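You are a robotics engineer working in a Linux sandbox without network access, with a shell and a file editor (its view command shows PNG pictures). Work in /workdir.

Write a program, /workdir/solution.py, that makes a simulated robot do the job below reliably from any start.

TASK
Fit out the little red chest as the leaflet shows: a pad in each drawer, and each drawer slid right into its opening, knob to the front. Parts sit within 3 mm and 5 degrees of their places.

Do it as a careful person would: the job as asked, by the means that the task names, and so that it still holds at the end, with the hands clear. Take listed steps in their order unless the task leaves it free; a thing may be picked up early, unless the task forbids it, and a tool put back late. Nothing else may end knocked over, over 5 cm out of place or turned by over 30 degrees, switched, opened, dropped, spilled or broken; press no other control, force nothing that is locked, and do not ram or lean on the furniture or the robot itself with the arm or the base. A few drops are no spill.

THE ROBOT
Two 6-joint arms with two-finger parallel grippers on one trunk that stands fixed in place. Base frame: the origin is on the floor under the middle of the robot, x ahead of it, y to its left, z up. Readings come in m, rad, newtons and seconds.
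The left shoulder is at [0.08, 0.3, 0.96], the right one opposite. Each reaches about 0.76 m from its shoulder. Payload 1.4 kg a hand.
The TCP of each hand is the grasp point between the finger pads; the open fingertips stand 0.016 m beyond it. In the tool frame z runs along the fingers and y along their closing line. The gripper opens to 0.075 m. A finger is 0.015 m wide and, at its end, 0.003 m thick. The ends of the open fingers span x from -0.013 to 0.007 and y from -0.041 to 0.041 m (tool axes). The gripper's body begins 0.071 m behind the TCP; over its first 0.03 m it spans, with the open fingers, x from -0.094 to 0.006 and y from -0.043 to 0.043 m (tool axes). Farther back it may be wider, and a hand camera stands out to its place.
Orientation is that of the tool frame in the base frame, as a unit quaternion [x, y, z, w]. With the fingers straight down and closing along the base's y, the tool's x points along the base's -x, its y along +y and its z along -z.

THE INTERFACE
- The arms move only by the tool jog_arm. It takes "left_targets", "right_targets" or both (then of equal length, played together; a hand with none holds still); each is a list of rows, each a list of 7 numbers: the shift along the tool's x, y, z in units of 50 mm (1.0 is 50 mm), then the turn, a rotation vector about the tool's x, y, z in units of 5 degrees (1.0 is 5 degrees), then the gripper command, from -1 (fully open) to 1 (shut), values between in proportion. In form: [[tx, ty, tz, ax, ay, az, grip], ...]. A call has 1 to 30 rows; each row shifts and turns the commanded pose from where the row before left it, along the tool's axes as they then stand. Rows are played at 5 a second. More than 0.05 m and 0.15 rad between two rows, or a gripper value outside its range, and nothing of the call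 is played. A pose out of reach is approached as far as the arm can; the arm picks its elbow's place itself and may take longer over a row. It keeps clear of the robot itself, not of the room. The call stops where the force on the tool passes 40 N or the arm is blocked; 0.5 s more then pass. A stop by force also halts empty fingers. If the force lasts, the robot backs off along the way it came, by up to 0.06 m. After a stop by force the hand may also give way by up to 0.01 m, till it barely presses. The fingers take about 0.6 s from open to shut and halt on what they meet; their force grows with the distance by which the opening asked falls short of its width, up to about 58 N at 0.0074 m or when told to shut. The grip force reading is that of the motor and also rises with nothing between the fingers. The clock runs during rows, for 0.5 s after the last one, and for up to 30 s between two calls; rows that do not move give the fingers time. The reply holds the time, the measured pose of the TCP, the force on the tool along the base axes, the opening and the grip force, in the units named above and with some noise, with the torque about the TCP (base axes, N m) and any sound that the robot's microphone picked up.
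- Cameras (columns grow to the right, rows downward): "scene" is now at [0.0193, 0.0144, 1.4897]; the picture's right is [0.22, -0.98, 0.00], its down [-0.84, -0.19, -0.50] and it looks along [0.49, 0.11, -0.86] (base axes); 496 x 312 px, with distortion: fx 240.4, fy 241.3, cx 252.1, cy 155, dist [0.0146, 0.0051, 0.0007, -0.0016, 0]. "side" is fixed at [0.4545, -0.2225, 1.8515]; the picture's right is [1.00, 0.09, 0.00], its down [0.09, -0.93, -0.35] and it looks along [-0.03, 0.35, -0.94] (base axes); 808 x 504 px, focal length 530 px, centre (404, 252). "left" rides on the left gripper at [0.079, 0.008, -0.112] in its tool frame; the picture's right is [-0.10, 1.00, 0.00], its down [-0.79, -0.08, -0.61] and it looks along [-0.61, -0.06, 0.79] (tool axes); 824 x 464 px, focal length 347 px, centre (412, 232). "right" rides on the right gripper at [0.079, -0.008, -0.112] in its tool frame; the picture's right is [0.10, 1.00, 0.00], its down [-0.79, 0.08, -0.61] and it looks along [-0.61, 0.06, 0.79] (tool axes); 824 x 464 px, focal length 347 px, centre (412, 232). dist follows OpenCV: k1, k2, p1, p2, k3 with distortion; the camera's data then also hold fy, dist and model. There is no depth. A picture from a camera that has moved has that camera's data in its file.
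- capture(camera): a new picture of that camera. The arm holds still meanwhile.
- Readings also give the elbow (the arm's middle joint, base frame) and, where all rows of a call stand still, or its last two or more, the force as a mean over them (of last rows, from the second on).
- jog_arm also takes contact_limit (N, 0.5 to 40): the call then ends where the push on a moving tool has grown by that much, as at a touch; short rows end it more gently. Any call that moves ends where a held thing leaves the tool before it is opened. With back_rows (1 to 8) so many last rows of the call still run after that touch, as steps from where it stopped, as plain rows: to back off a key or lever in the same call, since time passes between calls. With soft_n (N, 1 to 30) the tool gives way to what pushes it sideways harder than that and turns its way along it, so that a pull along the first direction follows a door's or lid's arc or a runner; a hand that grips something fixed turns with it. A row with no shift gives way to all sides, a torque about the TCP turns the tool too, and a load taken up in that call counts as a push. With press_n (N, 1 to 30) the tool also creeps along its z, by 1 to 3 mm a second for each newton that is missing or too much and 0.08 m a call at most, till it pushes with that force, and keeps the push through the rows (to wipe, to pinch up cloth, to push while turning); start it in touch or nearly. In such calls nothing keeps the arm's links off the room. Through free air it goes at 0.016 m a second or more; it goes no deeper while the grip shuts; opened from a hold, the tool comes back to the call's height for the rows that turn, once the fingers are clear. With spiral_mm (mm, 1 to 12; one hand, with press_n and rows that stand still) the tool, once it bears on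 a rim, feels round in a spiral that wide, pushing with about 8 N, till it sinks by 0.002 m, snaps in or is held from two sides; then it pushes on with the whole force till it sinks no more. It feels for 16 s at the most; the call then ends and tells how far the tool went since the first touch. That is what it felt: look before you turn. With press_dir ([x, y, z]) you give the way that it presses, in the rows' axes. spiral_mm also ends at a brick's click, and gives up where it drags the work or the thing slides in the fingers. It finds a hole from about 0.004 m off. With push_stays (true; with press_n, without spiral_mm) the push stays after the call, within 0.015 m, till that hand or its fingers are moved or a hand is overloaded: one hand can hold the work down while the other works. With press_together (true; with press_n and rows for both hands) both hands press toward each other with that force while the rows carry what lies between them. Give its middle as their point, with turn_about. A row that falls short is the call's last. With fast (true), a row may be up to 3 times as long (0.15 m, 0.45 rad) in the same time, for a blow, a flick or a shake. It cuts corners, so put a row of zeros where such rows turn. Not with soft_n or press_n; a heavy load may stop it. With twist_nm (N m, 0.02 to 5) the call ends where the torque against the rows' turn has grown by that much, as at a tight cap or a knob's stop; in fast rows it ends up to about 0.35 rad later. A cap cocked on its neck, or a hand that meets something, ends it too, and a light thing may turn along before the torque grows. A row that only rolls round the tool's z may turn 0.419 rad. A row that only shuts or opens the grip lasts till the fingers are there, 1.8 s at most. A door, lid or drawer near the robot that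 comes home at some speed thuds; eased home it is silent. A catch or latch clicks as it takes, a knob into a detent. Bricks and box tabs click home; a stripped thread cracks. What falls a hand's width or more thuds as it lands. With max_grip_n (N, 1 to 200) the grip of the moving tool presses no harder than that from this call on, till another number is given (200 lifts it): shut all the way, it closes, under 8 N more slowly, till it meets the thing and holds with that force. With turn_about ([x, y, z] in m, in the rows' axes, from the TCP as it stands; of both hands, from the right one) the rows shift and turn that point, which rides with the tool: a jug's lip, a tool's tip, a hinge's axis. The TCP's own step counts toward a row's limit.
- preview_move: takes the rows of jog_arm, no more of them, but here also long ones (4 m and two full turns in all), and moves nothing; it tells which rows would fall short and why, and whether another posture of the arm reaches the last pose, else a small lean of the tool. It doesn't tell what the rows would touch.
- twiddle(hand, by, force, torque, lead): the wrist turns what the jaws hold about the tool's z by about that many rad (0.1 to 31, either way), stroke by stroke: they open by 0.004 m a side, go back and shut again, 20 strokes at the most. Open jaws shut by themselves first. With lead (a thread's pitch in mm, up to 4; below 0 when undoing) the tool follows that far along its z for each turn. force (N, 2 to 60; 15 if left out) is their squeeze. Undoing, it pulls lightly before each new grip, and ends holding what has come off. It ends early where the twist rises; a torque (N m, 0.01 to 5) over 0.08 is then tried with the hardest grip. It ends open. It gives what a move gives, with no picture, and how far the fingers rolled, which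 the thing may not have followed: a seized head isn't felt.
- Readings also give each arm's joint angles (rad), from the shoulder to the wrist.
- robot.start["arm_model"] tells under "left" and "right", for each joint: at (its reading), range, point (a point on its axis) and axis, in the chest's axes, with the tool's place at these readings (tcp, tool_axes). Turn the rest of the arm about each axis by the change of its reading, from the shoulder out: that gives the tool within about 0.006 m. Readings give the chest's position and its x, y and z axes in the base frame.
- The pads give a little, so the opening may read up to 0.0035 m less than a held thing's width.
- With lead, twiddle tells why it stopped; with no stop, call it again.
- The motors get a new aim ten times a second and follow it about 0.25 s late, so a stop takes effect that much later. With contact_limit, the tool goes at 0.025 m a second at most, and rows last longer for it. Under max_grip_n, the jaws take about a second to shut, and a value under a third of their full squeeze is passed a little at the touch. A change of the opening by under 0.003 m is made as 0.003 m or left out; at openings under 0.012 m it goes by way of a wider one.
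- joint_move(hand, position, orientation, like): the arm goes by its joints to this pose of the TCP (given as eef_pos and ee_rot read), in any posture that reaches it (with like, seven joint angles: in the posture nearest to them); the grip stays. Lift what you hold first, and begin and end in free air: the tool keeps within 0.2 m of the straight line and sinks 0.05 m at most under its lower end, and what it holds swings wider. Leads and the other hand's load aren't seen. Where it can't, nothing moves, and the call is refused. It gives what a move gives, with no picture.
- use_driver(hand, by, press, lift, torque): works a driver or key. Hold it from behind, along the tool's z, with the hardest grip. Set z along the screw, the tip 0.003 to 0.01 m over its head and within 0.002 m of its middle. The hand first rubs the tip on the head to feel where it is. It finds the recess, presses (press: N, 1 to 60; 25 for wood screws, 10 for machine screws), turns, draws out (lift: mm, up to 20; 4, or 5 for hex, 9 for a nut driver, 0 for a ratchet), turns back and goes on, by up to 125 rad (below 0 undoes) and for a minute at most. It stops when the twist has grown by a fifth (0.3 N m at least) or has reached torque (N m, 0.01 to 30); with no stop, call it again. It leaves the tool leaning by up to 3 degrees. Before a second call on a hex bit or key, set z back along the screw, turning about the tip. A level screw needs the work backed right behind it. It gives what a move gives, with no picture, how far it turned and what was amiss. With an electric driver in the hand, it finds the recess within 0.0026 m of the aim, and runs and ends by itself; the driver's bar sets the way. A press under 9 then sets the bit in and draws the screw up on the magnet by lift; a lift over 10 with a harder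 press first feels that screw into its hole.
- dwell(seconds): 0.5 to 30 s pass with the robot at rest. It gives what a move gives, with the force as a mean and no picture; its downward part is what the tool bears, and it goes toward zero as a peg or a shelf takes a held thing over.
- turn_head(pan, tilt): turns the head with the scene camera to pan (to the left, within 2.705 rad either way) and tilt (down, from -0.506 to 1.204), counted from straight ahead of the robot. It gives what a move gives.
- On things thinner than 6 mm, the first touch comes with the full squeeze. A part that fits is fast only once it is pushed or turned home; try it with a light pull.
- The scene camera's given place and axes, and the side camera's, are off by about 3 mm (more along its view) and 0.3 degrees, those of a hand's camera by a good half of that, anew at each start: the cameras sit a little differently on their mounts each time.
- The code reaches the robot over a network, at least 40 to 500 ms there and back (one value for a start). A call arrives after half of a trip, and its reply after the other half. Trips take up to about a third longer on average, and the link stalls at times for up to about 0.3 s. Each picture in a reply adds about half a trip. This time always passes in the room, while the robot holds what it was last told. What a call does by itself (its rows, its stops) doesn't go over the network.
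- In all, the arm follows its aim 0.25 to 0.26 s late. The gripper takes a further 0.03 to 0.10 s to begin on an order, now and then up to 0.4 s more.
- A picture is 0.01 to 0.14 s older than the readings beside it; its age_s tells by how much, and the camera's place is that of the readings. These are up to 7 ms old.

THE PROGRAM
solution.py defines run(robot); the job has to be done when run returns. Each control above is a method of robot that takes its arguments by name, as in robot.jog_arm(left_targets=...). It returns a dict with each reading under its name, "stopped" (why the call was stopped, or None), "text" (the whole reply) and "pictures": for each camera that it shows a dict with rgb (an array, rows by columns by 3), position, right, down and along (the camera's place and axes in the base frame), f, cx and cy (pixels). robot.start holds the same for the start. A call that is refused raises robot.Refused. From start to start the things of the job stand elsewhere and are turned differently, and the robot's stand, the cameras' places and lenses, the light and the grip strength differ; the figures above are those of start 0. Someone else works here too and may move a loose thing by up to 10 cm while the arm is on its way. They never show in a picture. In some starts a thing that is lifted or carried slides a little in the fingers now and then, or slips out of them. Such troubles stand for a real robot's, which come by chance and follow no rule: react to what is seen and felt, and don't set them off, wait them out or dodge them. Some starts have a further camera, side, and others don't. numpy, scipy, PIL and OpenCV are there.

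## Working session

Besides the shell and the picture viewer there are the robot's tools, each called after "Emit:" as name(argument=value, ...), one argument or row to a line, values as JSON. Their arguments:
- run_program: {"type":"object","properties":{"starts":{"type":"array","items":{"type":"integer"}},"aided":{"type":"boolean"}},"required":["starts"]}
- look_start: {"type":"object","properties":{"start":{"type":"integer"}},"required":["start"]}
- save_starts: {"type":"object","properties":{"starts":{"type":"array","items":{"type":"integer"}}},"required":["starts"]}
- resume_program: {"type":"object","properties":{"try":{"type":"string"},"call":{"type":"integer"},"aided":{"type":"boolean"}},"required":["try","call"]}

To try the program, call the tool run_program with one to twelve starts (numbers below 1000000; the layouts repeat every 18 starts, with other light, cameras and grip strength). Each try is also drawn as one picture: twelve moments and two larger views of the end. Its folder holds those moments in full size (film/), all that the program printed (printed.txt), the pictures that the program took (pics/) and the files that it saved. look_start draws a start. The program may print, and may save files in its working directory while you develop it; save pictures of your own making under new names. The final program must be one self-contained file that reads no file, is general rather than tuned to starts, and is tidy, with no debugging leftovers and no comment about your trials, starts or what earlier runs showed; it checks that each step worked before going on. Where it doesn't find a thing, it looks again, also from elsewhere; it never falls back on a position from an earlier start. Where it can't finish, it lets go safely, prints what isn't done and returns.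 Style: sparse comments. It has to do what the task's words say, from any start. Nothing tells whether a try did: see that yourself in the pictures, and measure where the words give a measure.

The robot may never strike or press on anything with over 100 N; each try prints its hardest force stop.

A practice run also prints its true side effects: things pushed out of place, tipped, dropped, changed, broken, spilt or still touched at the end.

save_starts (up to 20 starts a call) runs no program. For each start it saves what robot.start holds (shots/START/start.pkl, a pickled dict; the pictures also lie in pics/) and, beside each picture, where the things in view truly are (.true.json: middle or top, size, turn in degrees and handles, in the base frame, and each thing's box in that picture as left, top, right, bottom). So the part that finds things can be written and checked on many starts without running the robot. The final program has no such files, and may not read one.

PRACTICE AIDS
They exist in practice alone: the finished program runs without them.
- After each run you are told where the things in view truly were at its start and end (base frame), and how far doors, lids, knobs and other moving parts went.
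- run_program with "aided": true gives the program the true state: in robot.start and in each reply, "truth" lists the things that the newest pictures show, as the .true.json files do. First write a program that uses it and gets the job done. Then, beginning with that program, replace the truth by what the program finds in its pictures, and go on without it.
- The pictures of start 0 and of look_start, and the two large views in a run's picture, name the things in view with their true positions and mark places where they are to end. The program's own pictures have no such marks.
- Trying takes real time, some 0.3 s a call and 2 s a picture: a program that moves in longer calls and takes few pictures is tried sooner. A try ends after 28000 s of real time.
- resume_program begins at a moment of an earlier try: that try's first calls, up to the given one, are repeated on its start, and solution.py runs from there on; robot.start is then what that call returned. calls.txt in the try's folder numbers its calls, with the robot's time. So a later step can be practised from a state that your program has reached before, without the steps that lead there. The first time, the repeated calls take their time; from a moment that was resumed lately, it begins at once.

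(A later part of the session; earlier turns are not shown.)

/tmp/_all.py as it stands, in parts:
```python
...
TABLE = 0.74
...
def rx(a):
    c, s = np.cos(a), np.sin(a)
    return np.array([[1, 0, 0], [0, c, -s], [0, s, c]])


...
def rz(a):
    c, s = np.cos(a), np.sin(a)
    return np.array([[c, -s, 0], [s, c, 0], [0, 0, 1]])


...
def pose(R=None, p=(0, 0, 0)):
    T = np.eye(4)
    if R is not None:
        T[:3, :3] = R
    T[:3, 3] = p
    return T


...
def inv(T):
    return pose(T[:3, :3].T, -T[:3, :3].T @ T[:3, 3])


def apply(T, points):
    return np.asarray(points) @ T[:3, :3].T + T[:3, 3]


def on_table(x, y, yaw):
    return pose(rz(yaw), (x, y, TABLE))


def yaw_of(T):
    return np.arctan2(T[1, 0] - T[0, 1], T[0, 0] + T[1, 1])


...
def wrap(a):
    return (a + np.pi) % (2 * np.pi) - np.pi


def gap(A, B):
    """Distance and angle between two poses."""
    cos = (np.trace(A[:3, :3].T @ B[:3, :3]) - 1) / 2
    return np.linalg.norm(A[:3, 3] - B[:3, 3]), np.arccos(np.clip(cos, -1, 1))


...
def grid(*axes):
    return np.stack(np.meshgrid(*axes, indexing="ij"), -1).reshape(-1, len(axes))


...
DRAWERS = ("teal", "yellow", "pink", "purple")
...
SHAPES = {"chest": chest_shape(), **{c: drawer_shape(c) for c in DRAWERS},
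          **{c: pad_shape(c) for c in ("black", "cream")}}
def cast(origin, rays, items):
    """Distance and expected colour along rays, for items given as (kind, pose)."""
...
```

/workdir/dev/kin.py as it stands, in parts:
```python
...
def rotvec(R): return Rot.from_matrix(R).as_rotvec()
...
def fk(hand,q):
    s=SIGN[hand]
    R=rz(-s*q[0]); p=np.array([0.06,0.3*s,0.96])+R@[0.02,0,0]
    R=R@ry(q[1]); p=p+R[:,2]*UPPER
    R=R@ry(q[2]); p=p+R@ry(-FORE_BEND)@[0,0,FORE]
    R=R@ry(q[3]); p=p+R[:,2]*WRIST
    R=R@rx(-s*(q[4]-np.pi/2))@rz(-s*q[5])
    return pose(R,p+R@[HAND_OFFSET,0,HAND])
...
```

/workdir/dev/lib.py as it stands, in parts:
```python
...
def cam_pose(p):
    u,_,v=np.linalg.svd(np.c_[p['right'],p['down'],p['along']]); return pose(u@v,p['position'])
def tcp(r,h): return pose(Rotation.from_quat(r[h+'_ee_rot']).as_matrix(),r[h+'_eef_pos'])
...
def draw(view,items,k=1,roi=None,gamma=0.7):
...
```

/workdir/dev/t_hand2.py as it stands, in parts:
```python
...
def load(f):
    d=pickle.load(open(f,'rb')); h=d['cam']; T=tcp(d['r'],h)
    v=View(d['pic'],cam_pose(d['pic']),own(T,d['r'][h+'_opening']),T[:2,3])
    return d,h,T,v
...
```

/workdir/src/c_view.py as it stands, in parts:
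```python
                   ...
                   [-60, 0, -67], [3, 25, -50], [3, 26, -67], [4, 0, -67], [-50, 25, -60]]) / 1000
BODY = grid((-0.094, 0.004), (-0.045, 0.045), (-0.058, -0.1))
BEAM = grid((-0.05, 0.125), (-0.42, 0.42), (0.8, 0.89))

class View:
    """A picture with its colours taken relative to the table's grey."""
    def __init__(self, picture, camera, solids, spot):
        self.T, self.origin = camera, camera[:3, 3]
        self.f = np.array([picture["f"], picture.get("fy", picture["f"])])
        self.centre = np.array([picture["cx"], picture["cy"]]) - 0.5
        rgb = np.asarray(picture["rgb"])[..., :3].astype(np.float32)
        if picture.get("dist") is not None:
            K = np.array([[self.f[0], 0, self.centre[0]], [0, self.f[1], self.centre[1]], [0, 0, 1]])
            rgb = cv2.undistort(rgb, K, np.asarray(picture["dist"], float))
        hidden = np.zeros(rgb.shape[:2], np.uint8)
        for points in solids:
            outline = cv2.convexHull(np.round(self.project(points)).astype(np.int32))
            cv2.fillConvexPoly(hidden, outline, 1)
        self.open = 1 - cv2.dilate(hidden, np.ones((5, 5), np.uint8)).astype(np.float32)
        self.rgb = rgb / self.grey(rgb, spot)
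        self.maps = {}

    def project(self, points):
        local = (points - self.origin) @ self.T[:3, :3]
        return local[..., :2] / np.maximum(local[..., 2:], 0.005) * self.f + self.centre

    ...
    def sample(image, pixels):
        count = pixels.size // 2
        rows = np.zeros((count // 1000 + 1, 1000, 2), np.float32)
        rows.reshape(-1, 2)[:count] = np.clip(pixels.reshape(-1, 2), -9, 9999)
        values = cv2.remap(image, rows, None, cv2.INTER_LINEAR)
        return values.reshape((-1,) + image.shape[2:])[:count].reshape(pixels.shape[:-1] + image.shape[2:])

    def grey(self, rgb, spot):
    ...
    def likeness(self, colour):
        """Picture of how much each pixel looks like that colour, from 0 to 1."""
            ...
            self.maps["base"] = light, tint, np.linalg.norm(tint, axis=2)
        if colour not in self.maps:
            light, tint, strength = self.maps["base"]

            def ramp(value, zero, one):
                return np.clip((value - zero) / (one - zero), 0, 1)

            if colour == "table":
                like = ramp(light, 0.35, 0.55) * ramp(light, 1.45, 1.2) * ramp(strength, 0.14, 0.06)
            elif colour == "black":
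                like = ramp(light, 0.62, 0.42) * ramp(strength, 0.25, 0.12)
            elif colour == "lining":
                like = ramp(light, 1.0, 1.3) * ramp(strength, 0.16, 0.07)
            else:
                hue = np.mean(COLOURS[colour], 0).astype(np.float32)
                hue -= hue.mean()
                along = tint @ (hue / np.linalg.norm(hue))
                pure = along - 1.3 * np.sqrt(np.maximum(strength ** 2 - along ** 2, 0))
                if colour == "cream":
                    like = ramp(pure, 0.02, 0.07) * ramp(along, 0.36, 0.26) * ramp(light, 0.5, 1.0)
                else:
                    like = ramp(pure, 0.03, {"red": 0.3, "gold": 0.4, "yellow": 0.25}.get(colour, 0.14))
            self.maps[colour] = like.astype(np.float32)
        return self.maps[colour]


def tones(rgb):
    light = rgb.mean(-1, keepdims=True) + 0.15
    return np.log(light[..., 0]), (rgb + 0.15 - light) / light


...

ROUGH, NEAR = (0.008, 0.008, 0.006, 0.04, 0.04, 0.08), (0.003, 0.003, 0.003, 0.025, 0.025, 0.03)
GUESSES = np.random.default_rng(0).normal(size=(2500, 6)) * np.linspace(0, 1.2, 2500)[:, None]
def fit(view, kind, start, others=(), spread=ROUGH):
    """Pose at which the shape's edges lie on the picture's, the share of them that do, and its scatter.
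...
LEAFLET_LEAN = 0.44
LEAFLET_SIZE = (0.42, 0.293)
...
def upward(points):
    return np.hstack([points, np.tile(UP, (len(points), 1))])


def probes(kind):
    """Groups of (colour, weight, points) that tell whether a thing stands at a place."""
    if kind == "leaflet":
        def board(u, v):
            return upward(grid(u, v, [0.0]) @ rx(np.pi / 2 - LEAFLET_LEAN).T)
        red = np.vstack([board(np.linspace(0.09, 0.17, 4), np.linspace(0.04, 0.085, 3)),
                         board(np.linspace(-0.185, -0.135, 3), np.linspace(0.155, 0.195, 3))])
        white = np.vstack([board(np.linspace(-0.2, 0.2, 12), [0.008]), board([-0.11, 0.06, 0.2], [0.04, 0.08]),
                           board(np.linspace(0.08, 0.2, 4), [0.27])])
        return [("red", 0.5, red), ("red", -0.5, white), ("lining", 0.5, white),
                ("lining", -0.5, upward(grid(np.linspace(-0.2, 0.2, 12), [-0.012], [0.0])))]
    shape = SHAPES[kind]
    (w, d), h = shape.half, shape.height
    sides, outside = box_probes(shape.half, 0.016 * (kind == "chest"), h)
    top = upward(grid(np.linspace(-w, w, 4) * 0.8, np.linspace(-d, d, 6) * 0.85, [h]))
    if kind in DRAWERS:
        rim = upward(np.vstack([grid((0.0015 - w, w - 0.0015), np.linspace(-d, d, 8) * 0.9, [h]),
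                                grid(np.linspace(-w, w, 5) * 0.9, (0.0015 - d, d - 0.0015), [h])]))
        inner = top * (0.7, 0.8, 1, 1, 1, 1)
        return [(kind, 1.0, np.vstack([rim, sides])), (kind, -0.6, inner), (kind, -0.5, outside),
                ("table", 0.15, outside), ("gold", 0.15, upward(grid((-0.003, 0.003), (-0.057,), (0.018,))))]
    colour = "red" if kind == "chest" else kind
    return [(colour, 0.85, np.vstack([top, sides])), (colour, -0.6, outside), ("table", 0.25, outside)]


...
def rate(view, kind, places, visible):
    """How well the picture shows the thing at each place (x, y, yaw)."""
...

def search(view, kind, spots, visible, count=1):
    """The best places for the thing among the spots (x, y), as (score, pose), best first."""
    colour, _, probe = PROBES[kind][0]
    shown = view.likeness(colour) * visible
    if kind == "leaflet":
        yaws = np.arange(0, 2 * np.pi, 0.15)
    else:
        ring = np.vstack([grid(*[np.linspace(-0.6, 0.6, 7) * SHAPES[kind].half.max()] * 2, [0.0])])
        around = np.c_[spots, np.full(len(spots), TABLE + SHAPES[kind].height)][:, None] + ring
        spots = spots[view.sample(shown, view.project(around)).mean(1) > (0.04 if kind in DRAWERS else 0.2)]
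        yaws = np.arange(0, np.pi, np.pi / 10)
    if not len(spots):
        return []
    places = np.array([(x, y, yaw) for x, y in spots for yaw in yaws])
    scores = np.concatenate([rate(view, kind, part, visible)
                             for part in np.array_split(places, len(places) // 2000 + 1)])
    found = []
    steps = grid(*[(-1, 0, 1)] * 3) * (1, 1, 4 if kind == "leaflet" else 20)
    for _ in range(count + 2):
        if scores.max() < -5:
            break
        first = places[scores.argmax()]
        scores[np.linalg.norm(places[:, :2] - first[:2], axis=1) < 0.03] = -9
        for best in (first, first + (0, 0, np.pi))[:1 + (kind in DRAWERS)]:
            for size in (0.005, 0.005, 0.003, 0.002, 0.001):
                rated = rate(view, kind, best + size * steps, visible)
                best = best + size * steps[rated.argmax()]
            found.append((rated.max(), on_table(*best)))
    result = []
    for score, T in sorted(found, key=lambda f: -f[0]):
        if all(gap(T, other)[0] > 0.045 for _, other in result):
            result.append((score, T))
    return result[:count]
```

View /workdir/dev/a.png

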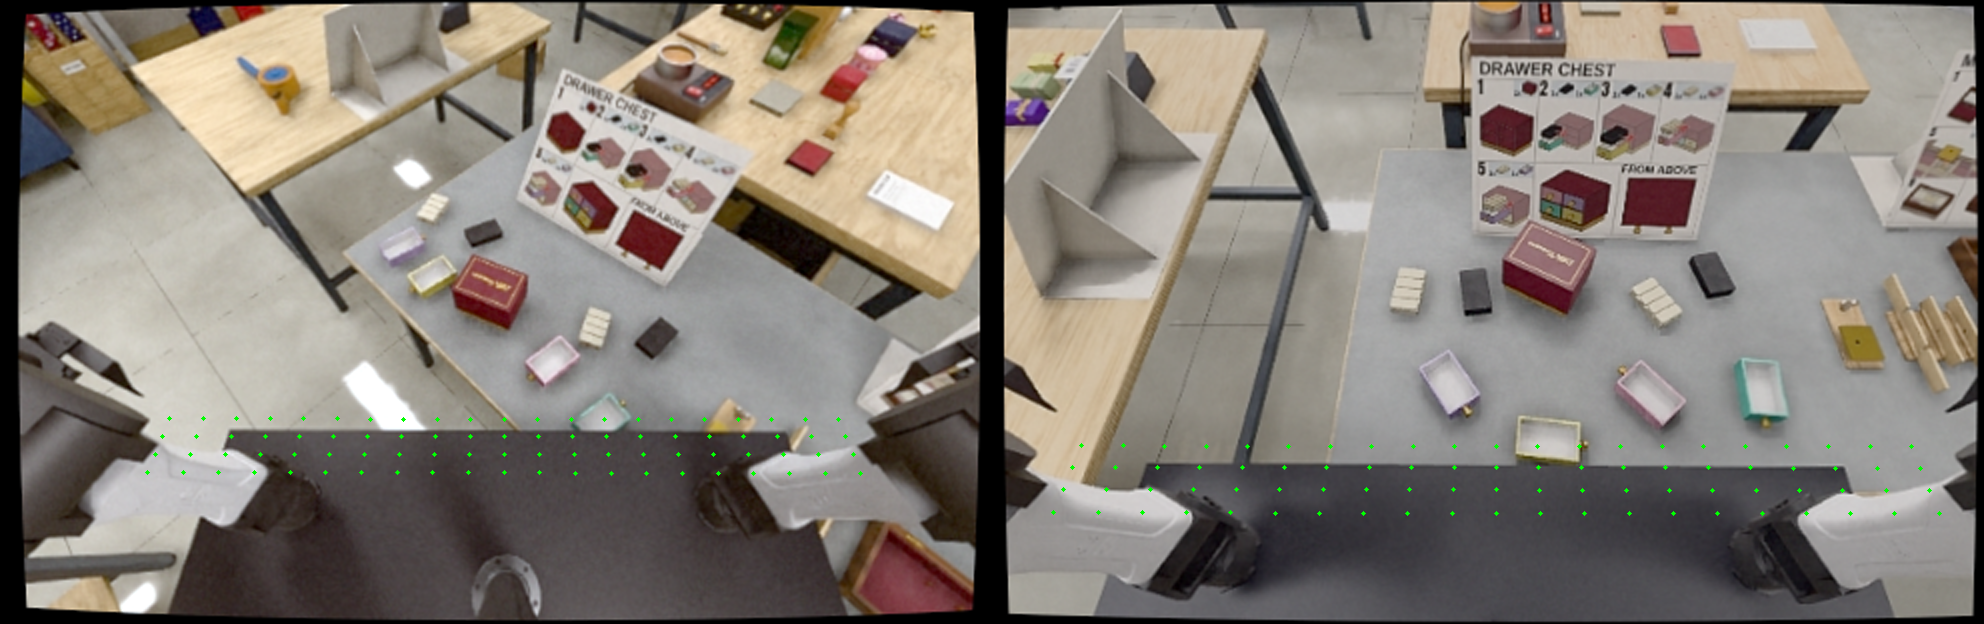

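View /workdir/runs/008_start13/film.png

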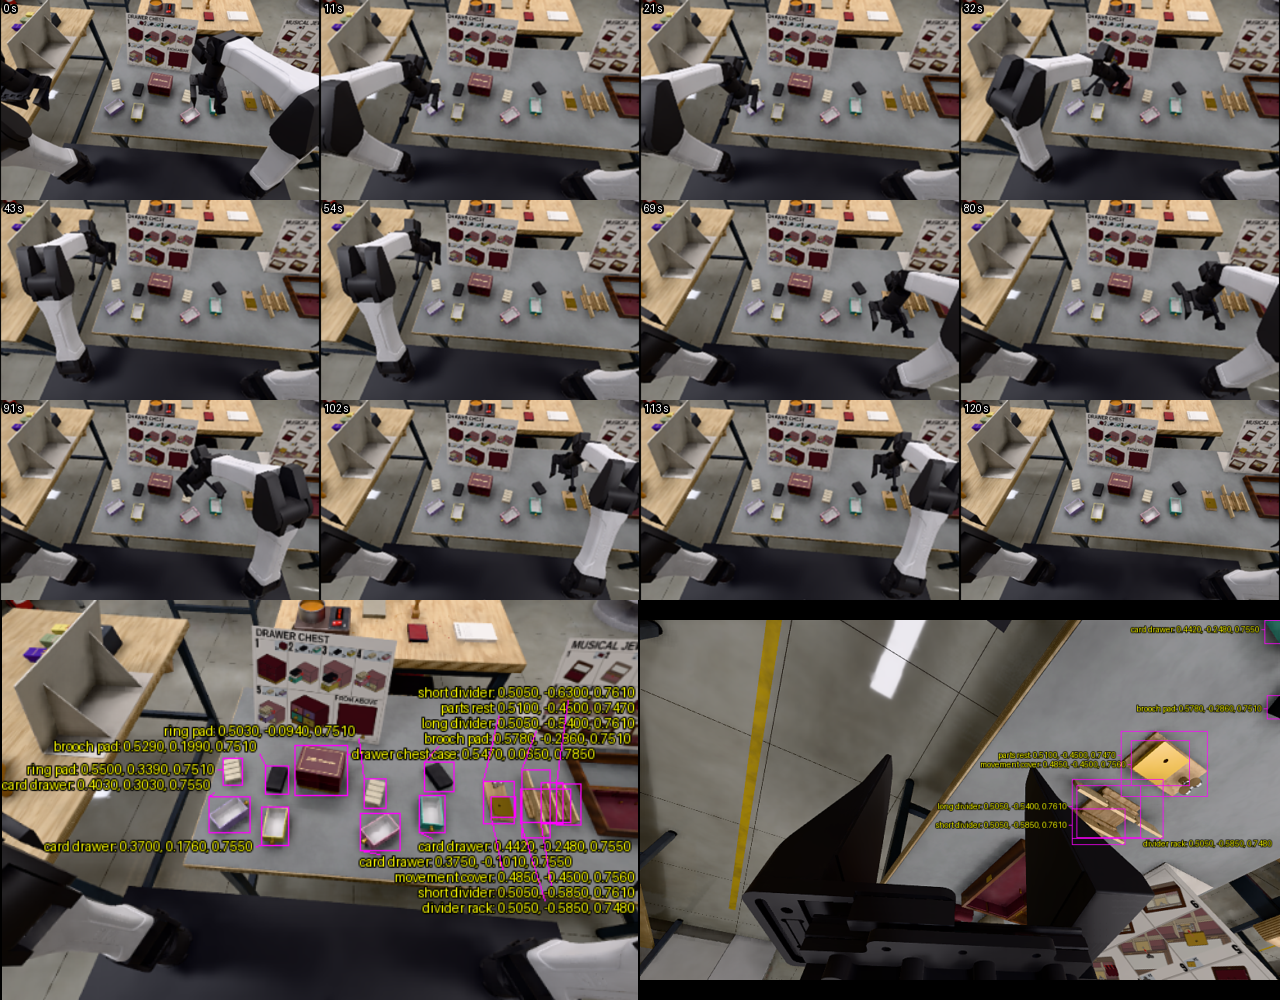

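```bash
cd /workdir; python3 - <<'EOF'
s=open('src/c_view.py').read()
s=s.replace("BEAM = grid((-0.05, 0.125), (-0.42, 0.42), (0.8, 0.89))","BEAM = grid((-0.05, 0.157), (-0.412, 0.412), (0.8, 0.89))")
s=s.replace('''        hidden = np.zeros(rgb.shape[:2], np.uint8)
        for points in solids:
            outline = cv2.convexHull(np.round(self.project(points)).astype(np.int32))
            cv2.fillConvexPoly(hidden, outline, 1)
        self.open = 1 - cv2.dilate(hidden, np.ones((5, 5), np.uint8)).astype(np.float32)
        self.rgb = rgb / self.grey(rgb, spot)
        self.maps = {}
''','''        self.size = rgb.shape[:2]
        self.open = self.beside(solids, 2)
        self.rgb = rgb / self.grey(rgb, spot)
        self.maps = {}

    def beside(self, solids, margin=0):
        """Mask of the pixels that none of these convex solids covers."""
        hidden = np.zeros(self.size, np.uint8)
        for points in solids:
            outline = np.round(np.clip(self.project(points), -9999, 9999)).astype(np.int32)
            cv2.fillConvexPoly(hidden, cv2.convexHull(outline), 1)
        return 1 - cv2.dilate(hidden, np.ones((2 * margin + 1,) * 2, np.uint8)).astype(np.float32)
''')
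s=s.replace('''like = ramp(pure, 0.03, {"red": 0.3, "gold": 0.4, "yellow": 0.25}.get(colour, 0.14))''','''full = {"red": 0.3, "gold": 0.4, "yellow": 0.25, "purple": 0.08}.get(colour, 0.14)
                    like = ramp(pure, 0.15 * full, full)''')
open('src/c_view.py','w').write(s)
EOF
cat > src/d_world.py <<'EOF'


# ---------------------------------------------------------------- the table and what is on it

CELL = 0.01
GROUND = grid(np.arange(0.1, 0.9, CELL), np.arange(-0.8, 0.8, CELL))
GROUND_SIZE = (80, 160)
WITHIN_REACH = np.hypot(GROUND[:, 0] - 0.06, abs(GROUND[:, 1]) - 0.3) < 0.82


def corners(kind, T, margin=0.0):
    if kind == "leaflet":
        w, h = LEAFLET_SIZE
        board = grid((-w / 2, w / 2), (0, h), [0.0]) @ rx(np.pi / 2 - LEAFLET_LEAN).T
        return apply(T, np.vstack([board, grid((-w / 2, w / 2), [0.193], [0.0])]))
    return apply(T, grid(*zip(SHAPES[kind].lo.min(0) - margin, SHAPES[kind].hi.max(0) + margin)))


def find_leaflet(view):
    spots = grid(np.arange(0.4, 1.0, 0.025), np.arange(-0.6, 0.6, 0.025))
    return [T for score, T in search(view, "leaflet", spots, view.open) if score > 0.45]


def map_ground(view, solids, footprints):
    """For each spot, how far it lies inside the bare table top; the given things count as bare."""
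    rgb = cv2.GaussianBlur(view.rgb, (0, 0), 0.7)
    light, tint = tones(rgb)
    bare = (np.linalg.norm(tint, axis=2) < 0.035) & (light > -0.55) & (light < 0.4)
    bare = np.maximum(bare * view.open, 1 - view.beside(solids, 2))
    spots = np.c_[GROUND, np.full(len(GROUND), TABLE)]
    bare = (view.sample(bare, view.project(spots)) > 0.7).reshape(GROUND_SIZE).astype(np.uint8)
    cells = np.round((np.vstack(footprints)[:, :2] - GROUND[0]) / CELL).astype(np.int32)[:, ::-1]
    known = cv2.fillConvexPoly(np.zeros_like(bare), cv2.convexHull(cells), 1)
    bare = cv2.morphologyEx(bare | known, cv2.MORPH_OPEN, np.ones((5, 5), np.uint8)) | known
    labels = cv2.connectedComponents(bare, connectivity=4)[1]
    bare = (labels == labels[known > 0][0]) & (cv2.distanceTransform(1 - known, cv2.DIST_L2, 5) * CELL < 0.14)
    return np.maximum(cv2.distanceTransform(bare.astype(np.uint8), cv2.DIST_L2, 5) * CELL, 0.03 * known)
EOF
cd dev; cat > t_scene.py <<'EOF'
from lib import *
K=pickle.load(open('kinds.pkl','rb'))
ims=[]
for s in range(18):
    d=pickle.load(open(glob.glob(f'../runs/00[67]_start{s}/shot01.pkl')[0],'rb'))
    t0=time.time(); v=View(d['pic'],cam_pose(d['pic']),[BEAM],(0.45,0))
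    L=find_leaflet(v)[0]; solids=[corners('leaflet',L)]; items=[];o=''
    spots=GROUND[WITHIN_REACH]
    for kind,n in (('chest',1),('teal',1),('pink',1),('yellow',1),('purple',1),('black',2),('cream',2)):
        vis=v.open*v.beside(solids); R=search(v,kind,spots,vis,n+1)
        for i,(sc,T) in enumerate(R):
            if i<n:
                items.append((kind,T)); nm,G=min([x for x in K[s] if x[0]==kind],key=lambda x:gap(x[1],T)[0]); e=np.degrees(wrap(yaw_of(T)-yaw_of(G)))
                if kind not in DRAWERS: e=(e+90)%180-90
                o+=f' {kind[:2]} {sc:.2f} {gap(G,T)[0]*1000:.0f}/{e:.0f}'; solids.append(corners(kind,T))
            else: o+=f'({sc:.2f})'
    print(s,o)
    Gd=map_ground(v,[corners(k,T,0.008) for k,T in items],[corners(*i) for i in items])
    im=draw(v,[],1)
    for p,g in zip(GROUND,Gd.ravel()):
        if 0.025<g<0.036 or 0<g<0.011: cv2.circle(im,tuple(v.project(np.r_[p,TABLE]).round().astype(int).tolist()),0,(0,255,0) if g>.02 else (255,0,0),-1)
    cv2.polylines(im,[cv2.convexHull(v.project(solids[0]).round().astype(np.int32))],True,(0,0,255))
    ims.append(im[10:250,60:460])
ims+=[ims[0]*0]*2
cv2.imwrite('a.png',np.vstack([np.hstack(ims[i:i+4]) for i in range(0,20,4)]))
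EOF
python3 t_scene.py
```

```text
0  ch 1.05 8/-1 te 0.79 10/-0 pi 0.91 8/-1(0.55) ye 0.88 5/-0(0.56) pu 0.92 3/179(0.41) bl 1.07 5/2 bl 1.01 10/3(0.86) cr 1.00 9/-0 cr 0.92 9/3(0.63)
1  ch 0.96 21/85(0.86) te 0.95 3/2(0.38) pi 0.89 4/0(0.62) ye 0.74 3/-1(0.52) pu 0.99 3/-2(0.30) bl 1.04 4/0 bl 1.02 1/2(0.96) cr 0.98 5/2 cr 0.97 8/0(0.70)
2  ch 0.92 8/3(0.79) te 0.84 4/-1(0.29) pi 0.78 4/1(0.49) ye 0.79 2/-0(0.46) pu 0.65 5/-0(0.34) bl 1.01 3/-1 bl 0.97 4/1(0.72) cr 0.91 5/1 cr 0.83 7/0(0.77)
3  ch 1.04 7/-2 te 0.95 7/-2(0.60) pi 0.86 6/-1(0.36) ye 0.89 6/1(0.38) pu 0.80 9/0 bl 1.06 6/-0 bl 1.02 8/-4(1.00) cr 0.99 9/2 cr 0.98 10/1(0.73)
4  ch 1.02 6/-2 te 0.69 7/-1(0.33) pi 0.77 7/0(0.32) ye 0.76 9/1(0.52) pu 0.74 6/-0 bl 1.00 6/-0 bl 0.92 9/-7(0.68) cr 0.89 7/-4 cr 0.80 9/-5(0.64)
5  ch 0.96 4/-1(0.70) te 0.84 3/1(0.43) pi 0.72 3/0(0.39) ye 0.74 3/1(0.62) pu 0.63 2/-2(0.39) bl 1.00 5/4 bl 0.95 5/3(0.68) cr 0.97 7/1 cr 0.94 7/3(0.78)
6  ch 0.94 7/2(0.76) te 0.81 7/1(0.35) pi 0.67 6/1(0.50) ye 0.79 9/1(0.49) pu 0.86 9/0 bl 1.04 14/4 bl 1.01 8/3 cr 0.95 4/1 cr 0.90 9/4(0.65)
7  ch 0.97 4/0(0.80) te 0.96 2/-0(0.29) pi 0.72 2/-2(0.44) ye 0.75 2/-0(0.47) pu 0.96 3/0(0.29) bl 1.00 4/1 bl 1.00 2/-3(0.98) cr 0.93 6/2 cr 0.89 4/3(0.74)
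8  ch 0.97 1/-1 te 0.97 4/-0(0.37) pi 0.92 4/0(0.31) ye 0.86 2/-0(0.50) pu 0.96 2/-1(0.33) bl 1.05 2/-1 bl 1.05 5/0(0.77) cr 1.02 4/5 cr 0.95 2/-1(0.61)
9  ch 0.95 5/-0 te 1.02 4/-1(0.36) pi 0.81 4/2(0.38) ye 0.76 2/1(0.57) pu 0.79 5/-0(0.34) bl 1.08 2/1 bl 1.04 2/4(0.77) cr 0.89 6/1 cr 0.83 4/-1(0.56)
10  ch 0.86 22/-76 te 1.03 5/-1(0.35) pi 0.92 7/-0(0.63) ye 0.66 3/0(0.52) pu 0.89 3/-0(0.38) bl 1.06 3/-1 bl 1.05 5/0(0.93) cr 0.95 2/2 cr 0.95 3/-1(0.70)
11  ch 0.92 3/1(0.70) te 0.96 3/1(0.32) pi 0.82 3/0(0.42) ye 0.88 2/-1(0.53) pu 0.82 2/-0(0.33) bl 1.00 4/-2 bl 1.00 6/3(0.89) cr 0.87 7/-3 cr 0.85 4/-7(0.69)
12  ch 1.01 6/0 te 0.77 3/179(0.38) pi 0.81 7/0(0.38) ye 0.66 9/4(0.49) pu 0.72 11/2(0.43) bl 1.02 3/-2 bl 0.92 6/-5(0.79) cr 0.98 4/-1 cr 0.93 6/4(0.70)
13  ch 0.93 5/-2(0.85) te 0.92 9/1(0.34) pi 0.92 9/0(0.51) ye 0.94 8/-1(0.54) pu 0.94 7/0 bl 1.07 8/0 bl 1.06 8/-1(0.94) cr 0.97 8/-1 cr 0.96 8/-1(0.71)
14  ch 0.91 4/-2 te 0.86 1/-1 pi 0.66 2/-1(0.28) ye 0.73 1/1(0.48) pu 0.75 0/0(0.32) bl 0.99 5/-3 bl 0.99 2/-2(0.70) cr 0.93 5/-0 cr 0.87 7/1(0.63)
15  ch 0.96 6/-3(0.78) te 0.81 7/-0(0.37) pi 0.67 6/-1(0.48) ye 0.83 6/0(0.47) pu 0.88 7/1 bl 1.02 8/2 bl 0.99 8/-6(0.65) cr 0.96 7/0 cr 0.94 10/0(0.78)
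16  ch 0.96 9/-1(0.86) te 0.85 6/-1 pi 0.92 5/-0(0.55) ye 0.83 5/0(0.49) pu 0.91 5/1(0.44) bl 1.05 4/-2 bl 1.04 5/1(0.99) cr 0.98 5/-4 cr 0.96 9/0(0.61)
17  ch 0.98 7/-0 te 0.98 9/-2(0.33) pi 0.95 9/1(0.42) ye 0.78 6/-1(0.59) pu 0.86 7/1(0.35) bl 1.05 8/-1 bl 1.04 9/-1(0.80) cr 0.91 13/-1 cr 0.85 10/1(0.61)
```

View /workdir/dev/a.png

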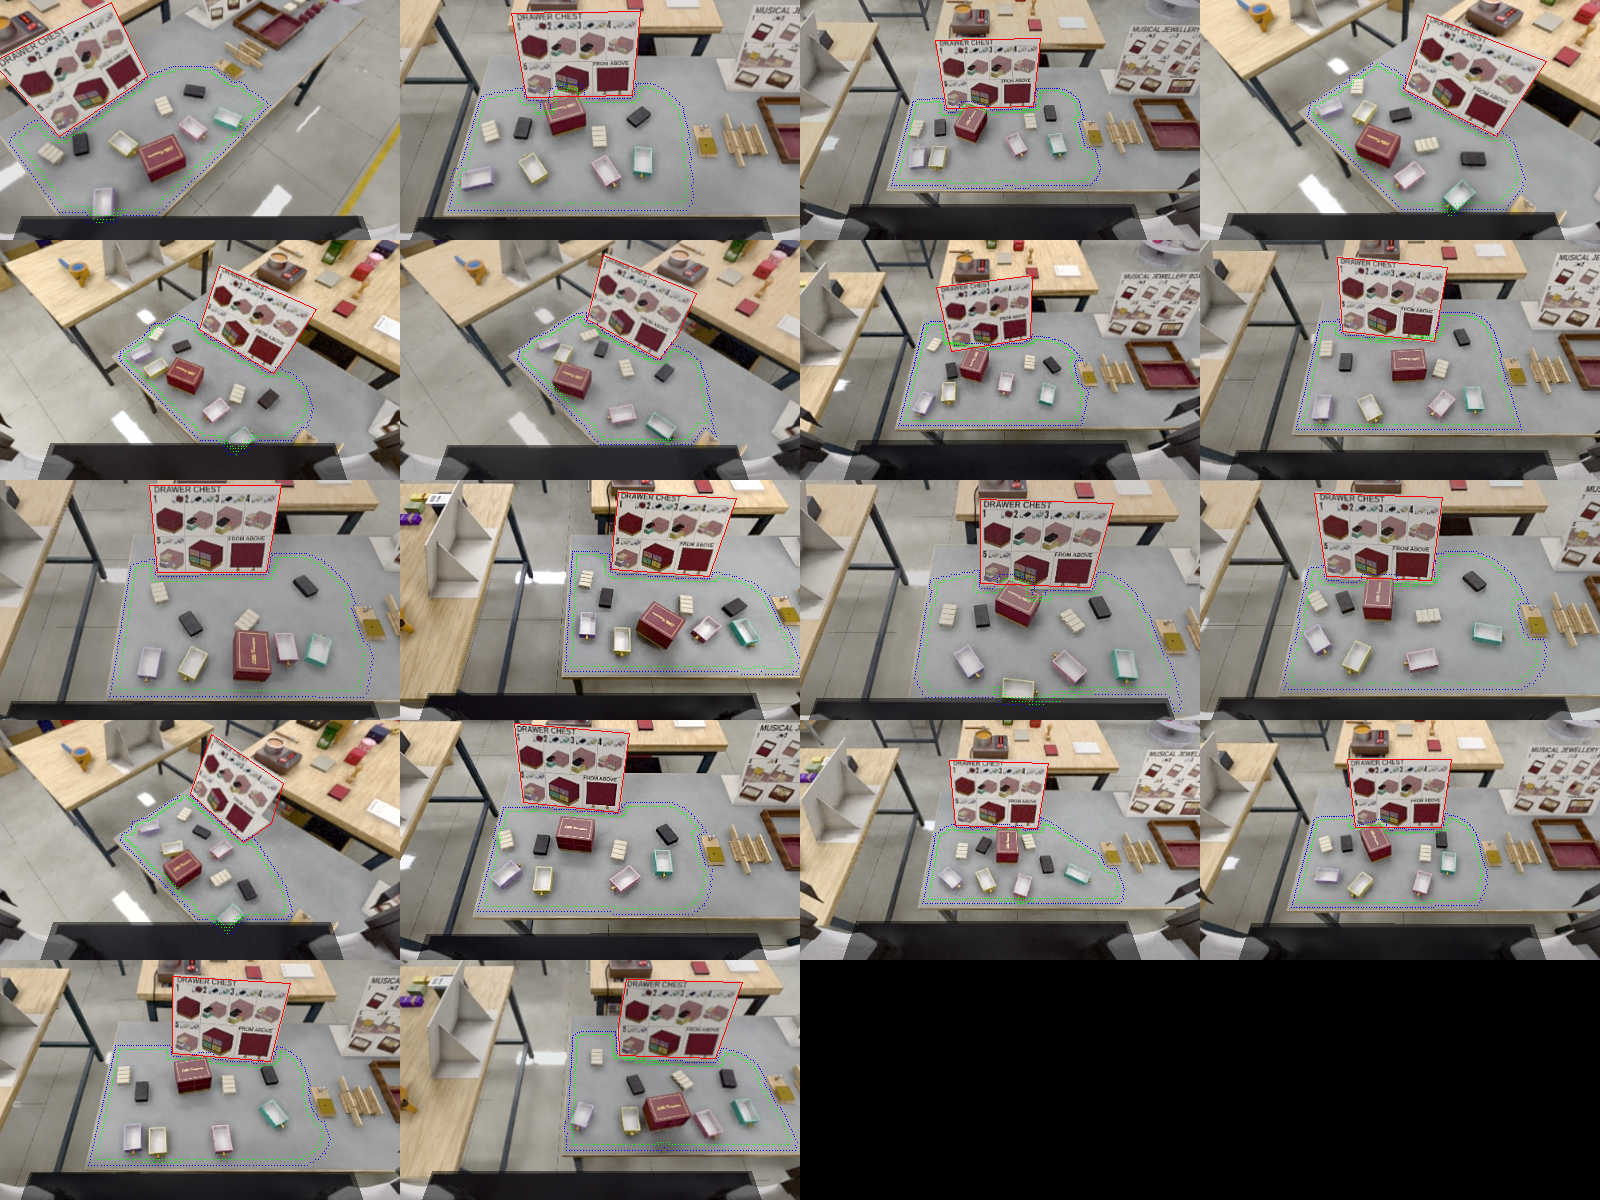

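```bash
cd /workdir; python3 - <<'EOF'
s=open('src/c_view.py').read()
s=s.replace("ramp(strength, 0.14, 0.06)","ramp(strength, 0.075, 0.04)")
s=s.replace('[(colour, 0.85, np.vstack([top, sides])), (colour, -0.6, outside), ("table", 0.25, outside)]','[(colour, 0.75, np.vstack([top, sides])), (colour, -0.6, outside), ("table", 0.35, outside)]')
open('src/c_view.py','w').write(s)
s=open('dev/t_scene.py').read()
s=s.replace("spots=GROUND[WITHIN_REACH]","loc=apply(inv(L),np.c_[GROUND,0*GROUND[:,0]]); spots=GROUND[WITHIN_REACH&((loc[:,1]<-0.03)|(abs(loc[:,0])>0.24))]")
s=s.replace("vis=v.open*v.beside(solids);","vis=v.open*v.beside(solids*(kind!='chest'));")
s=s.replace("                if kind not in","""                if kind=='chest':
                    if abs(e)>90: T=T@pose(rz(np.pi))
                    for X in (T,T@pose(rz(np.pi))):
                        F,sup,_=fit(v,kind,X,spread=(.008,.008,.002,.005,.005,.08)); o+=f' [{sup:.2f} {gap(F,G)[0]*1000:.0f}/{np.degrees(wrap(yaw_of(F)-yaw_of(G))):.0f}]'
                if kind not in""")
open('dev/t_scene.py','w').write(s)
EOF
cd dev; python3 t_scene.py | cut -c1-215
```

```text
0  [0.72 7/0] [0.65 7/-180] ch 1.04 7/-0 te 0.75 11/1(0.31) pi 0.90 8/-1(0.55) ye 0.84 4/1(0.52) pu 0.91 3/179(0.42) bl 1.07 5/2 bl 1.02 10/3(0.78) cr 1.01 9/-0 cr 0.93 8/4(0.70)
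1  [0.16 802/-28] [0.11 802/151] ch 0.80 798/-32(0.79) te 0.91 3/2(0.38) pi 0.88 4/0(0.39) ye 0.71 3/2(0.46) pu 0.99 3/-2(0.29) bl 1.05 4/0 bl 1.03 1/2(0.96) cr 0.99 4/0 cr 0.98 8/0(0.65)
2  [0.75 4/0] [0.75 4/-180] ch 0.78 7/0(0.73) te 0.81 4/-1(0.29) pi 0.77 4/1(0.49) ye 0.75 2/-0(0.40) pu 0.63 4/-2(0.34) bl 1.02 3/-1 bl 0.99 4/1(0.67) cr 0.92 4/3 cr 0.86 5/-3(0.74)
3  [0.70 7/-1] [0.63 7/179] ch 1.00 7/-2(0.71) te 0.91 7/-0(0.60) pi 0.83 7/-1(0.36) ye 0.83 7/1(0.38) pu 0.80 9/0 bl 1.07 6/-0 bl 1.03 8/-4(0.99) cr 1.00 9/2 cr 0.98 9/0(0.75)
4  [0.70 8/-1] [0.58 7/179] ch 0.92 7/-1 te 0.67 8/-1(0.34) pi 0.72 7/0(0.31) ye 0.71 9/1(0.52) pu 0.73 6/-0(0.38) bl 1.01 6/-0 bl 0.94 9/-7(0.67) cr 0.86 7/-0 cr 0.78 9/-8(0.67)
5  [0.66 3/-1] [0.63 2/179] ch 0.92 3/-0(0.74) te 0.81 3/1(0.41) pi 0.71 3/0(0.33) ye 0.67 5/1(0.46) pu 0.63 2/-2(0.39) bl 1.01 5/4 bl 0.97 5/3(0.65) cr 0.98 6/0 cr 0.94 7/1(0.80)
6  [0.70 4/0] [0.62 4/180] ch 0.84 6/1(0.74) te 0.76 7/1(0.34) pi 0.64 6/1(0.50) ye 0.75 9/1(0.45) pu 0.85 9/0 bl 1.03 14/4 bl 1.02 8/3(0.68) cr 0.96 5/-1 cr 0.91 10/-2(0.60)
7  [0.80 3/-0] [0.72 3/180] ch 0.94 5/0(0.73) te 0.93 3/-0(0.29) pi 0.70 1/-2(0.44) ye 0.70 2/-0(0.45) pu 0.96 3/0(0.29) bl 1.01 4/1 bl 1.01 2/-3(0.97) cr 0.94 6/0 cr 0.91 4/3(0.74)
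8  [0.63 2/0] [0.56 2/-180] ch 0.91 1/-2(0.62) te 0.94 4/-179(0.37) pi 0.90 4/0(0.36) ye 0.84 2/-0(0.50) pu 0.96 2/-1(0.33) bl 1.05 2/-1 bl 1.05 5/0 cr 1.02 3/4 cr 0.96 2/-1(0.63)
9  [0.12 23/-90] [0.12 23/90] ch 0.94 22/-87 te 0.98 4/-1(0.35) pi 0.79 4/2(0.50) ye 0.71 2/1(0.55) pu 0.79 5/-0(0.34) bl 1.08 2/1 bl 1.05 1/3(0.78) cr 0.91 5/1 cr 0.82 16/-1
10  [0.62 3/-1] [0.59 3/178] ch 0.76 2/-1(0.56) te 1.02 5/-1(0.35) pi 0.91 6/-0 ye 0.63 3/0(0.51) pu 0.89 3/-0(0.39) bl 1.06 3/-1 bl 1.06 5/0(0.93) cr 0.96 2/2 cr 0.89 3/11(0.67)
11  [0.75 5/-1] [0.74 5/179] ch 0.76 4/-0(0.72) te 0.92 3/1(0.32) pi 0.81 3/0(0.42) ye 0.83 2/-1(0.52) pu 0.81 2/-0(0.33) bl 1.01 4/-2 bl 1.01 5/2(0.89) cr 0.89 2/-6 cr 0.88 5/-3(0.68)
12  [0.64 3/2] [0.67 3/-179] ch 0.97 6/0 te 0.74 4/179(0.38) pi 0.79 7/-1(0.28) ye 0.63 17/94(0.49) pu 0.72 11/2(0.43) bl 1.03 3/-2 bl 0.94 6/-5(0.75) cr 0.97 3/0 cr 0.94 7/1(0.75)
13  [0.61 7/-1] [0.64 8/180] ch 0.92 6/-2(0.81) te 0.89 9/1(0.34) pi 0.92 8/0(0.51) ye 0.90 8/0(0.49) pu 0.93 7/0 bl 1.07 8/0 bl 1.06 8/-1(0.93) cr 0.98 9/-1 cr 0.97 8/-1(0.66)
14  [0.67 4/0] [0.67 4/-180] ch 0.77 3/-8(0.64) te 0.82 1/-1(0.34) pi 0.65 2/-1(0.36) ye 0.68 1/1(0.47) pu 0.74 0/0(0.31) bl 1.00 2/-2 bl 0.99 5/-3(0.66) cr 0.94 4/-2 cr 0.85 4/-3(0.67)
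15  [0.69 9/0] [0.71 8/-179] ch 0.81 6/1(0.72) te 0.75 8/1(0.37) pi 0.65 6/-0(0.48) ye 0.78 5/2(0.47) pu 0.86 7/1 bl 1.03 8/2 bl 0.98 8/-7(0.65) cr 0.97 7/-1 cr 0.94 11/6(0.69)
16  [0.71 5/-0] [0.74 5/180] ch 0.89 8/-2(0.81) te 0.80 6/-1(0.35) pi 0.91 5/-0(0.55) ye 0.79 5/0(0.49) pu 0.91 5/1(0.43) bl 1.06 4/-2 bl 1.04 5/1(0.98) cr 1.00 5/-4 cr 0.98 9/-1(0.61)
17  [0.69 8/1] [0.73 8/-179] ch 0.94 9/2(0.61) te 0.93 9/-2(0.33) pi 0.93 9/-0(0.42) ye 0.75 6/-1(0.59) pu 0.85 7/-0(0.34) bl 1.05 8/-1 bl 1.05 9/-1(0.69) cr 0.92 13/-1 cr 0.87 10/0(0.67)
```

```bash
cd /workdir; python3 - <<'EOF'
s=open('src/c_view.py').read()
s=s.replace('''                ("table", 0.15, outside), ("gold", 0.15, upward(grid((-0.003, 0.003), (-0.057,), (0.018,))))]''','''                ("table", 0.15, outside)]''')
a=s.index('    found = []\n    steps')
s=s[:a]+'''    found = []
    steps = grid(*[(-1, 0, 1)] * 3) * (1, 1, 4 if kind == "leaflet" else 20)
    while len(found) < count and scores.max() > 0.25:
        best = places[scores.argmax()]
        scores[(np.linalg.norm(places[:, :2] - best[:2], axis=1) < 0.03)
               & (abs(np.sin(places[:, 2] - best[2])) < 0.7)] = 0
        for size in (0.005, 0.005, 0.003, 0.002, 0.001):
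            rated = rate(view, kind, best + size * steps, visible)
            best = best + size * steps[rated.argmax()]
        found.append((rated.max(), on_table(*best)))
    return sorted(found, key=lambda f: -f[0])


def turned(T):
    return T @ pose(rz(np.pi))


def knob_lead(view, kind, T, others):
    """How much more the picture speaks for the knob at this pose's front than at its back."""
    def evidence(T):
        points = apply(T, grid((-0.003, 0, 0.003), (-0.0585, -0.0555), (0.0195,)))
        pixels = view.project(points)
        seen = cast(view.origin, points - view.origin, [(kind, T)] + others)[0] > 0.97
        return np.mean(seen * view.sample(view.open, pixels) * (view.sample(view.likeness("gold"), pixels) - 0.2))

    return evidence(T) - evidence(turned(T))


def locate(view, kind, spots, visible, others, spread, count=1):
    """Poses of things of this kind among the spots, as (support, pose, scatter), best first."""
    fits = []
    for score, start in search(view, kind, spots, visible, 2 * count + 2):
        T, support, scatter = fit(view, kind, start, others, spread)
        fits.append((score + support, support, T, scatter))
    found = []
    for total, *result in sorted(fits, key=lambda f: -f[0]):
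        if total > 0.85 and all(gap(result[1], other[1])[0] > 0.045 for other in found):
            found.append(result + [total])
    return found[:count]
'''
s=s.replace('''def search(view, kind, spots, visible, count=1):
    """The best''','''def search(view, kind, spots, visible, count):
    """The best''')
s=s.replace('''ROUGH, NEAR = (0.008, 0.008, 0.006, 0.04, 0.04, 0.08), (0.003, 0.003, 0.003, 0.025, 0.025, 0.03)''','''ROUGH = (0.008, 0.008, 0.006, 0.04, 0.04, 0.08)
NEAR = (0.003, 0.003, 0.003, 0.025, 0.025, 0.03)
LEVEL = (0.006, 0.006, 0.001, 0.005, 0.005, 0.08)''')
open('src/c_view.py','w').write(s)
s=open('src/d_world.py').read()
s=s.replace('spots, view.open) if score > 0.45]','spots, view.open, 2) if score > 0.45]')
open('src/d_world.py','w').write(s)
EOF
cd dev; cat > t_scene.py <<'EOF'
from lib import *
K=pickle.load(open('kinds.pkl','rb'))
for s in range(18):
    d=pickle.load(open(glob.glob(f'../runs/00[67]_start{s}/shot01.pkl')[0],'rb'))
    t0=time.time(); v=View(d['pic'],cam_pose(d['pic']),[BEAM],(0.45,0))
    L=find_leaflet(v)[0]; solids=[corners('leaflet',L)]; items=[];o=''
    loc=apply(inv(L),np.c_[GROUND,0*GROUND[:,0]]); spots=GROUND[WITHIN_REACH&((loc[:,1]<-0.03)|(abs(loc[:,0])>0.24))]
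    for kind,n in (('chest',1),('teal',1),('pink',1),('yellow',1),('purple',1),('black',2),('cream',2)):
        vis=v.open*v.beside(solids*(kind!='chest')); R=locate(v,kind,spots,vis,items,LEVEL,n+1)
        for i,(sup,T,sd,tot) in enumerate(R):
            if i<n:
                kl=0
                if kind in DRAWERS:
                    kl=knob_lead(v,kind,T,items)
                    if kl<0: T=turned(T)
                items.append((kind,T)); nm,G=min([x for x in K[s] if x[0]==kind],key=lambda x:gap(x[1],T)[0]); e=np.degrees(wrap(yaw_of(T)-yaw_of(G)))
                if kind not in DRAWERS: e=(e+90)%180-90
                o+=f' {kind[:2]} {sup*100:.0f},{tot*100:.0f} {gap(G,T)[0]*1000:.0f}/{e:.0f}'+(f'k{abs(kl)*10:.0f}' if kl else ''); solids.append(corners(kind,T))
            else: o+=f'({sup*100:.0f},{tot*100:.0f})'
    print(s,'%.0fs'%(time.time()-t0),o)
EOF
python3 t_scene.py
```

```text
0 4s  ch 72,176 7/0 te 62,131 11/1k3 pi 65,145 7/1k6 ye 47,117 5/-1k9 pu 55,146 2/-2k2 bl 84,186 10/1 bl 76,183 7/1 cr 78,179 10/-0 cr 76,168 8/3(17,86)
1 4s  ch 76,155 3/-0(16,96) te 47,128 4/2k8 pi 55,133 2/-0k7 ye 48,112 3/1k3 pu 63,157 4/-0k3 bl 83,187 6/-0 bl 82,185 3/0(20,116) cr 85,184 4/0 cr 81,179 5/1
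2 4s  ch 75,154 4/1(18,91) te 65,139 3/0k4 pi 68,137 1/-0k5 ye 56,121 4/0k8 pu 60,124 4/-1k0 bl 85,187 4/-0 bl 83,182 6/-0 cr 84,176 3/2 cr 80,166 6/-1(20,93)
3 4s  ch 69,170 7/-1 te 31,109 5/-2k8 pi 47,117 4/-0k7 ye 64,136 5/1k8 pu 61,133 7/1k4 bl 83,190 8/-0 bl 86,188 7/-1(8,106) cr 74,174 9/2 cr 72,170 9/-1(39,114)
4 4s  ch 70,161 8/-1 te 41,105 6/-0k0 pi 56,119 4/2k6 ye 55,115 5/2k6 pu 69,141 9/-2k0 bl 52,146 7/-4 bl 44,145 7/-0 cr 76,162 7/-0 cr 65,143 7/-4(37,100)
5 4s  ch 66,157 3/-1 te 55,130 2/1k4 pi 51,119 6/0k3 ye 51,109 1/1k6 pu 57,117 3/-2k2 bl 81,183 5/1 bl 81,177 4/1(22,88) cr 78,176 5/0 cr 77,172 4/0(41,120)
6 4s  ch 70,154 4/0(19,93) te 56,132 5/-1 pi 72,128 7/0k6 ye 47,108 8/0k7 pu 64,141 9/-1k4 bl 80,182 6/2 bl 76,179 9/1 cr 86,182 6/-0 cr 86,177 11/-1
7 4s  ch 80,174 3/-0(20,94) te 62,143 2/0k7 pi 59,120 4/-0k5 ye 50,109 1/-0k8 pu 58,142 2/-2k7 bl 85,186 3/-1 bl 84,185 4/0(9,106) cr 85,176 4/1 cr 78,172 6/1(21,96)
8 4s  ch 63,154 2/0 te 55,149 4/0 pi 64,141 3/-1k10 ye 46,115 5/0k8(37,87) pu 54,137 2/-1k8 bl 83,189 2/-0 bl 82,188 4/0 cr 85,181 2/0 cr 75,177 2/1
9 4s  ch 62,154 3/-0 te 60,145 2/1k7 pi 58,122 2/0k10 ye 46,103 3/2k9 pu 65,131 4/0k9 bl 87,195 5/0 bl 85,190 2/1 cr 85,176 6/1 cr 66,147 7/-1
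10 4s  ch 62,138 3/-1 te 63,152 6/0k8 pi 65,146 5/-1k6 ye 42,93 747/-89k2(36,91) pu 62,139 3/-0k7 bl 87,193 4/0 bl 85,192 2/-0(15,108) cr 73,169 3/1 cr 80,168 1/-2(63,133)
11 4s  ch 75,150 5/-1 te 64,152 4/1k3 pi 65,136 4/0k7 ye 60,129 1/-1k8 pu 66,133 1/0k8 bl 70,171 8/1 bl 69,170 5/-0(9,98) cr 85,174 5/-1 cr 82,170 6/-2
12 4s  ch 67,164 3/1 te 32,106 2/-1k2 pi 62,135 5/-3k4 ye 56,111 7/2k4 pu 57,127 9/1k1 bl 76,179 3/-0 bl 80,174 7/-2(22,98) cr 77,170 9/1 cr 68,166 2/0(34,106)
13 4s  ch 64,156 8/-1(23,103) te 63,142 9/-0k7 pi 64,143 8/-0k8 ye 51,127 7/1k9 pu 72,157 8/-1k5 bl 80,187 8/0 bl 80,186 10/-0(28,121) cr 84,182 9/-0 cr 73,169 6/-0
14 5s  ch 67,144 4/0 te 59,136 1/-1k2 pi 71,125 1/-0k8 ye 53,111 4/1k7(36,85) pu 60,126 3/-2k5 bl 78,178 2/-1 bl 75,174 4/-1 cr 84,178 2/-1 cr 81,166 2/-2(24,89)
15 5s  ch 71,152 8/1(19,91) te 50,119 7/-2k3 pi 68,123 7/-1k7 ye 56,123 10/-1k5 pu 66,152 8/1k0 bl 85,188 7/1 bl 85,182 8/-1 cr 87,184 7/-1 cr 87,181 9/1
16 5s  ch 74,163 5/-0(20,101) te 62,134 3/-0k4 pi 61,139 3/-0k8 ye 43,109 5/0k9 pu 58,136 4/-1k9 bl 79,184 6/0 bl 70,176 4/-1(13,111) cr 82,181 5/-2 cr 76,174 9/0
17 5s  ch 73,167 8/1 te 60,144 7/-0k5 pi 64,145 8/1k7 ye 45,107 8/-1k9 pu 58,132 9/2k7 bl 85,190 10/1 bl 83,188 9/-0 cr 88,180 11/-1 cr 71,159 10/-0
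```

```bash
cd /workdir; python3 - <<'EOF'
s=open('src/c_view.py').read()
s=s.replace('''                ("table", 0.15, outside)]''','''                ("table", 0.15, outside), ("lining", 0.2, inner)]''').replace('"yellow": 0.25','"yellow": 0.19')
s=s.replace("(-0.058, -0.1))","(-0.0605, -0.1))")
open('src/c_view.py','w').write(s)
EOF
cd dev; python3 t_scene.py | grep -o " ye [^ ]* [^ ]*" | tr '\n' ' '; cat > t_kal.py <<'EOF'
from t_hand2 import *
import kin, collections
out=pickle.load(open('fits.pkl','rb')); np.set_printoptions(precision=1)
by=collections.defaultdict(dict)
for f,k,F,G,sup,agree,vis in out:
    if agree==1 and sup>0.6 and vis>0.85 and k!='black':
        d=pickle.load(open(f,'rb')); h=d['cam']; T=tcp(d['r'],h)
        by[f.split('/')[2],h][f]=(np.delete(d['r'][h+'_joint angles'],2),inv(T)@F,G)
D=[];R=[];R0=[]
for (s,h),L in by.items():
    if len(L)<3: continue
    def res(x):
        o=[]
        for q,X,G in L.values():
            P=kin.fk(h,q+x[:6])@X; o+=[(P[:3,3]-G[:3,3]+x[6:])/0.001,rotvec(P[:3,:3]@G[:3,:3].T)/0.008]
        return np.r_[np.concatenate(o),x[:6]/0.04,x[6:]/0.002]
    from scipy.optimize import least_squares
    r=least_squares(res,np.zeros(9)); D.append(r.x*1000); R.append(r.fun[:-9].reshape(-1,6)); R0.append(res(np.zeros(9))[:-9].reshape(-1,6))
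print(len(D),'offset mean',np.mean(D,0),'sd',np.std(D,0)); print('before',np.sqrt((np.vstack(R0)**2).mean(0))*[1,1,1,.46,.46,.46],'after',np.sqrt((np.vstack(R)**2).mean(0))*[1,1,1,.46,.46,.46])
EOF
python3 t_kal.py
```

```text
 ye 47,141 5/-1k9  ye 48,139 3/1k3(29,91)  ye 56,144 4/-0k8(39,96)  ye 64,155 5/0k8  ye 55,136 5/2k6  ye 51,133 1/2k6  ye 47,132 8/-1k7(40,96)  ye 51,136 1/0k8(41,102)  ye 46,144 5/-0k8(31,93)  ye 46,128 3/2k9(40,103)  ye 36,120 2/1k6(33,95)  ye 60,152 1/-1k8(34,96)  ye 56,134 7/1k4  ye 50,150 7/1k9(38,102)  ye 53,137 4/1k7(39,100)  ye 56,144 10/-0k5(36,95)  ye 43,140 5/0k9(37,100)  ye 45,127 8/-1k9(38,98) 20 offset mean [ 3.6 -0.3 -1.7  8.   6.4  7.   1.7  0.3 -0.8] sd [ 8.9 15.5 21.7 41.9 24.8 51.4  6.5  2.6  1.3]
before [4.6 6.4 4.7 1.8 2.3 2.7] after [1.7 1.9 1.1 0.4 0.5 0.4]
```

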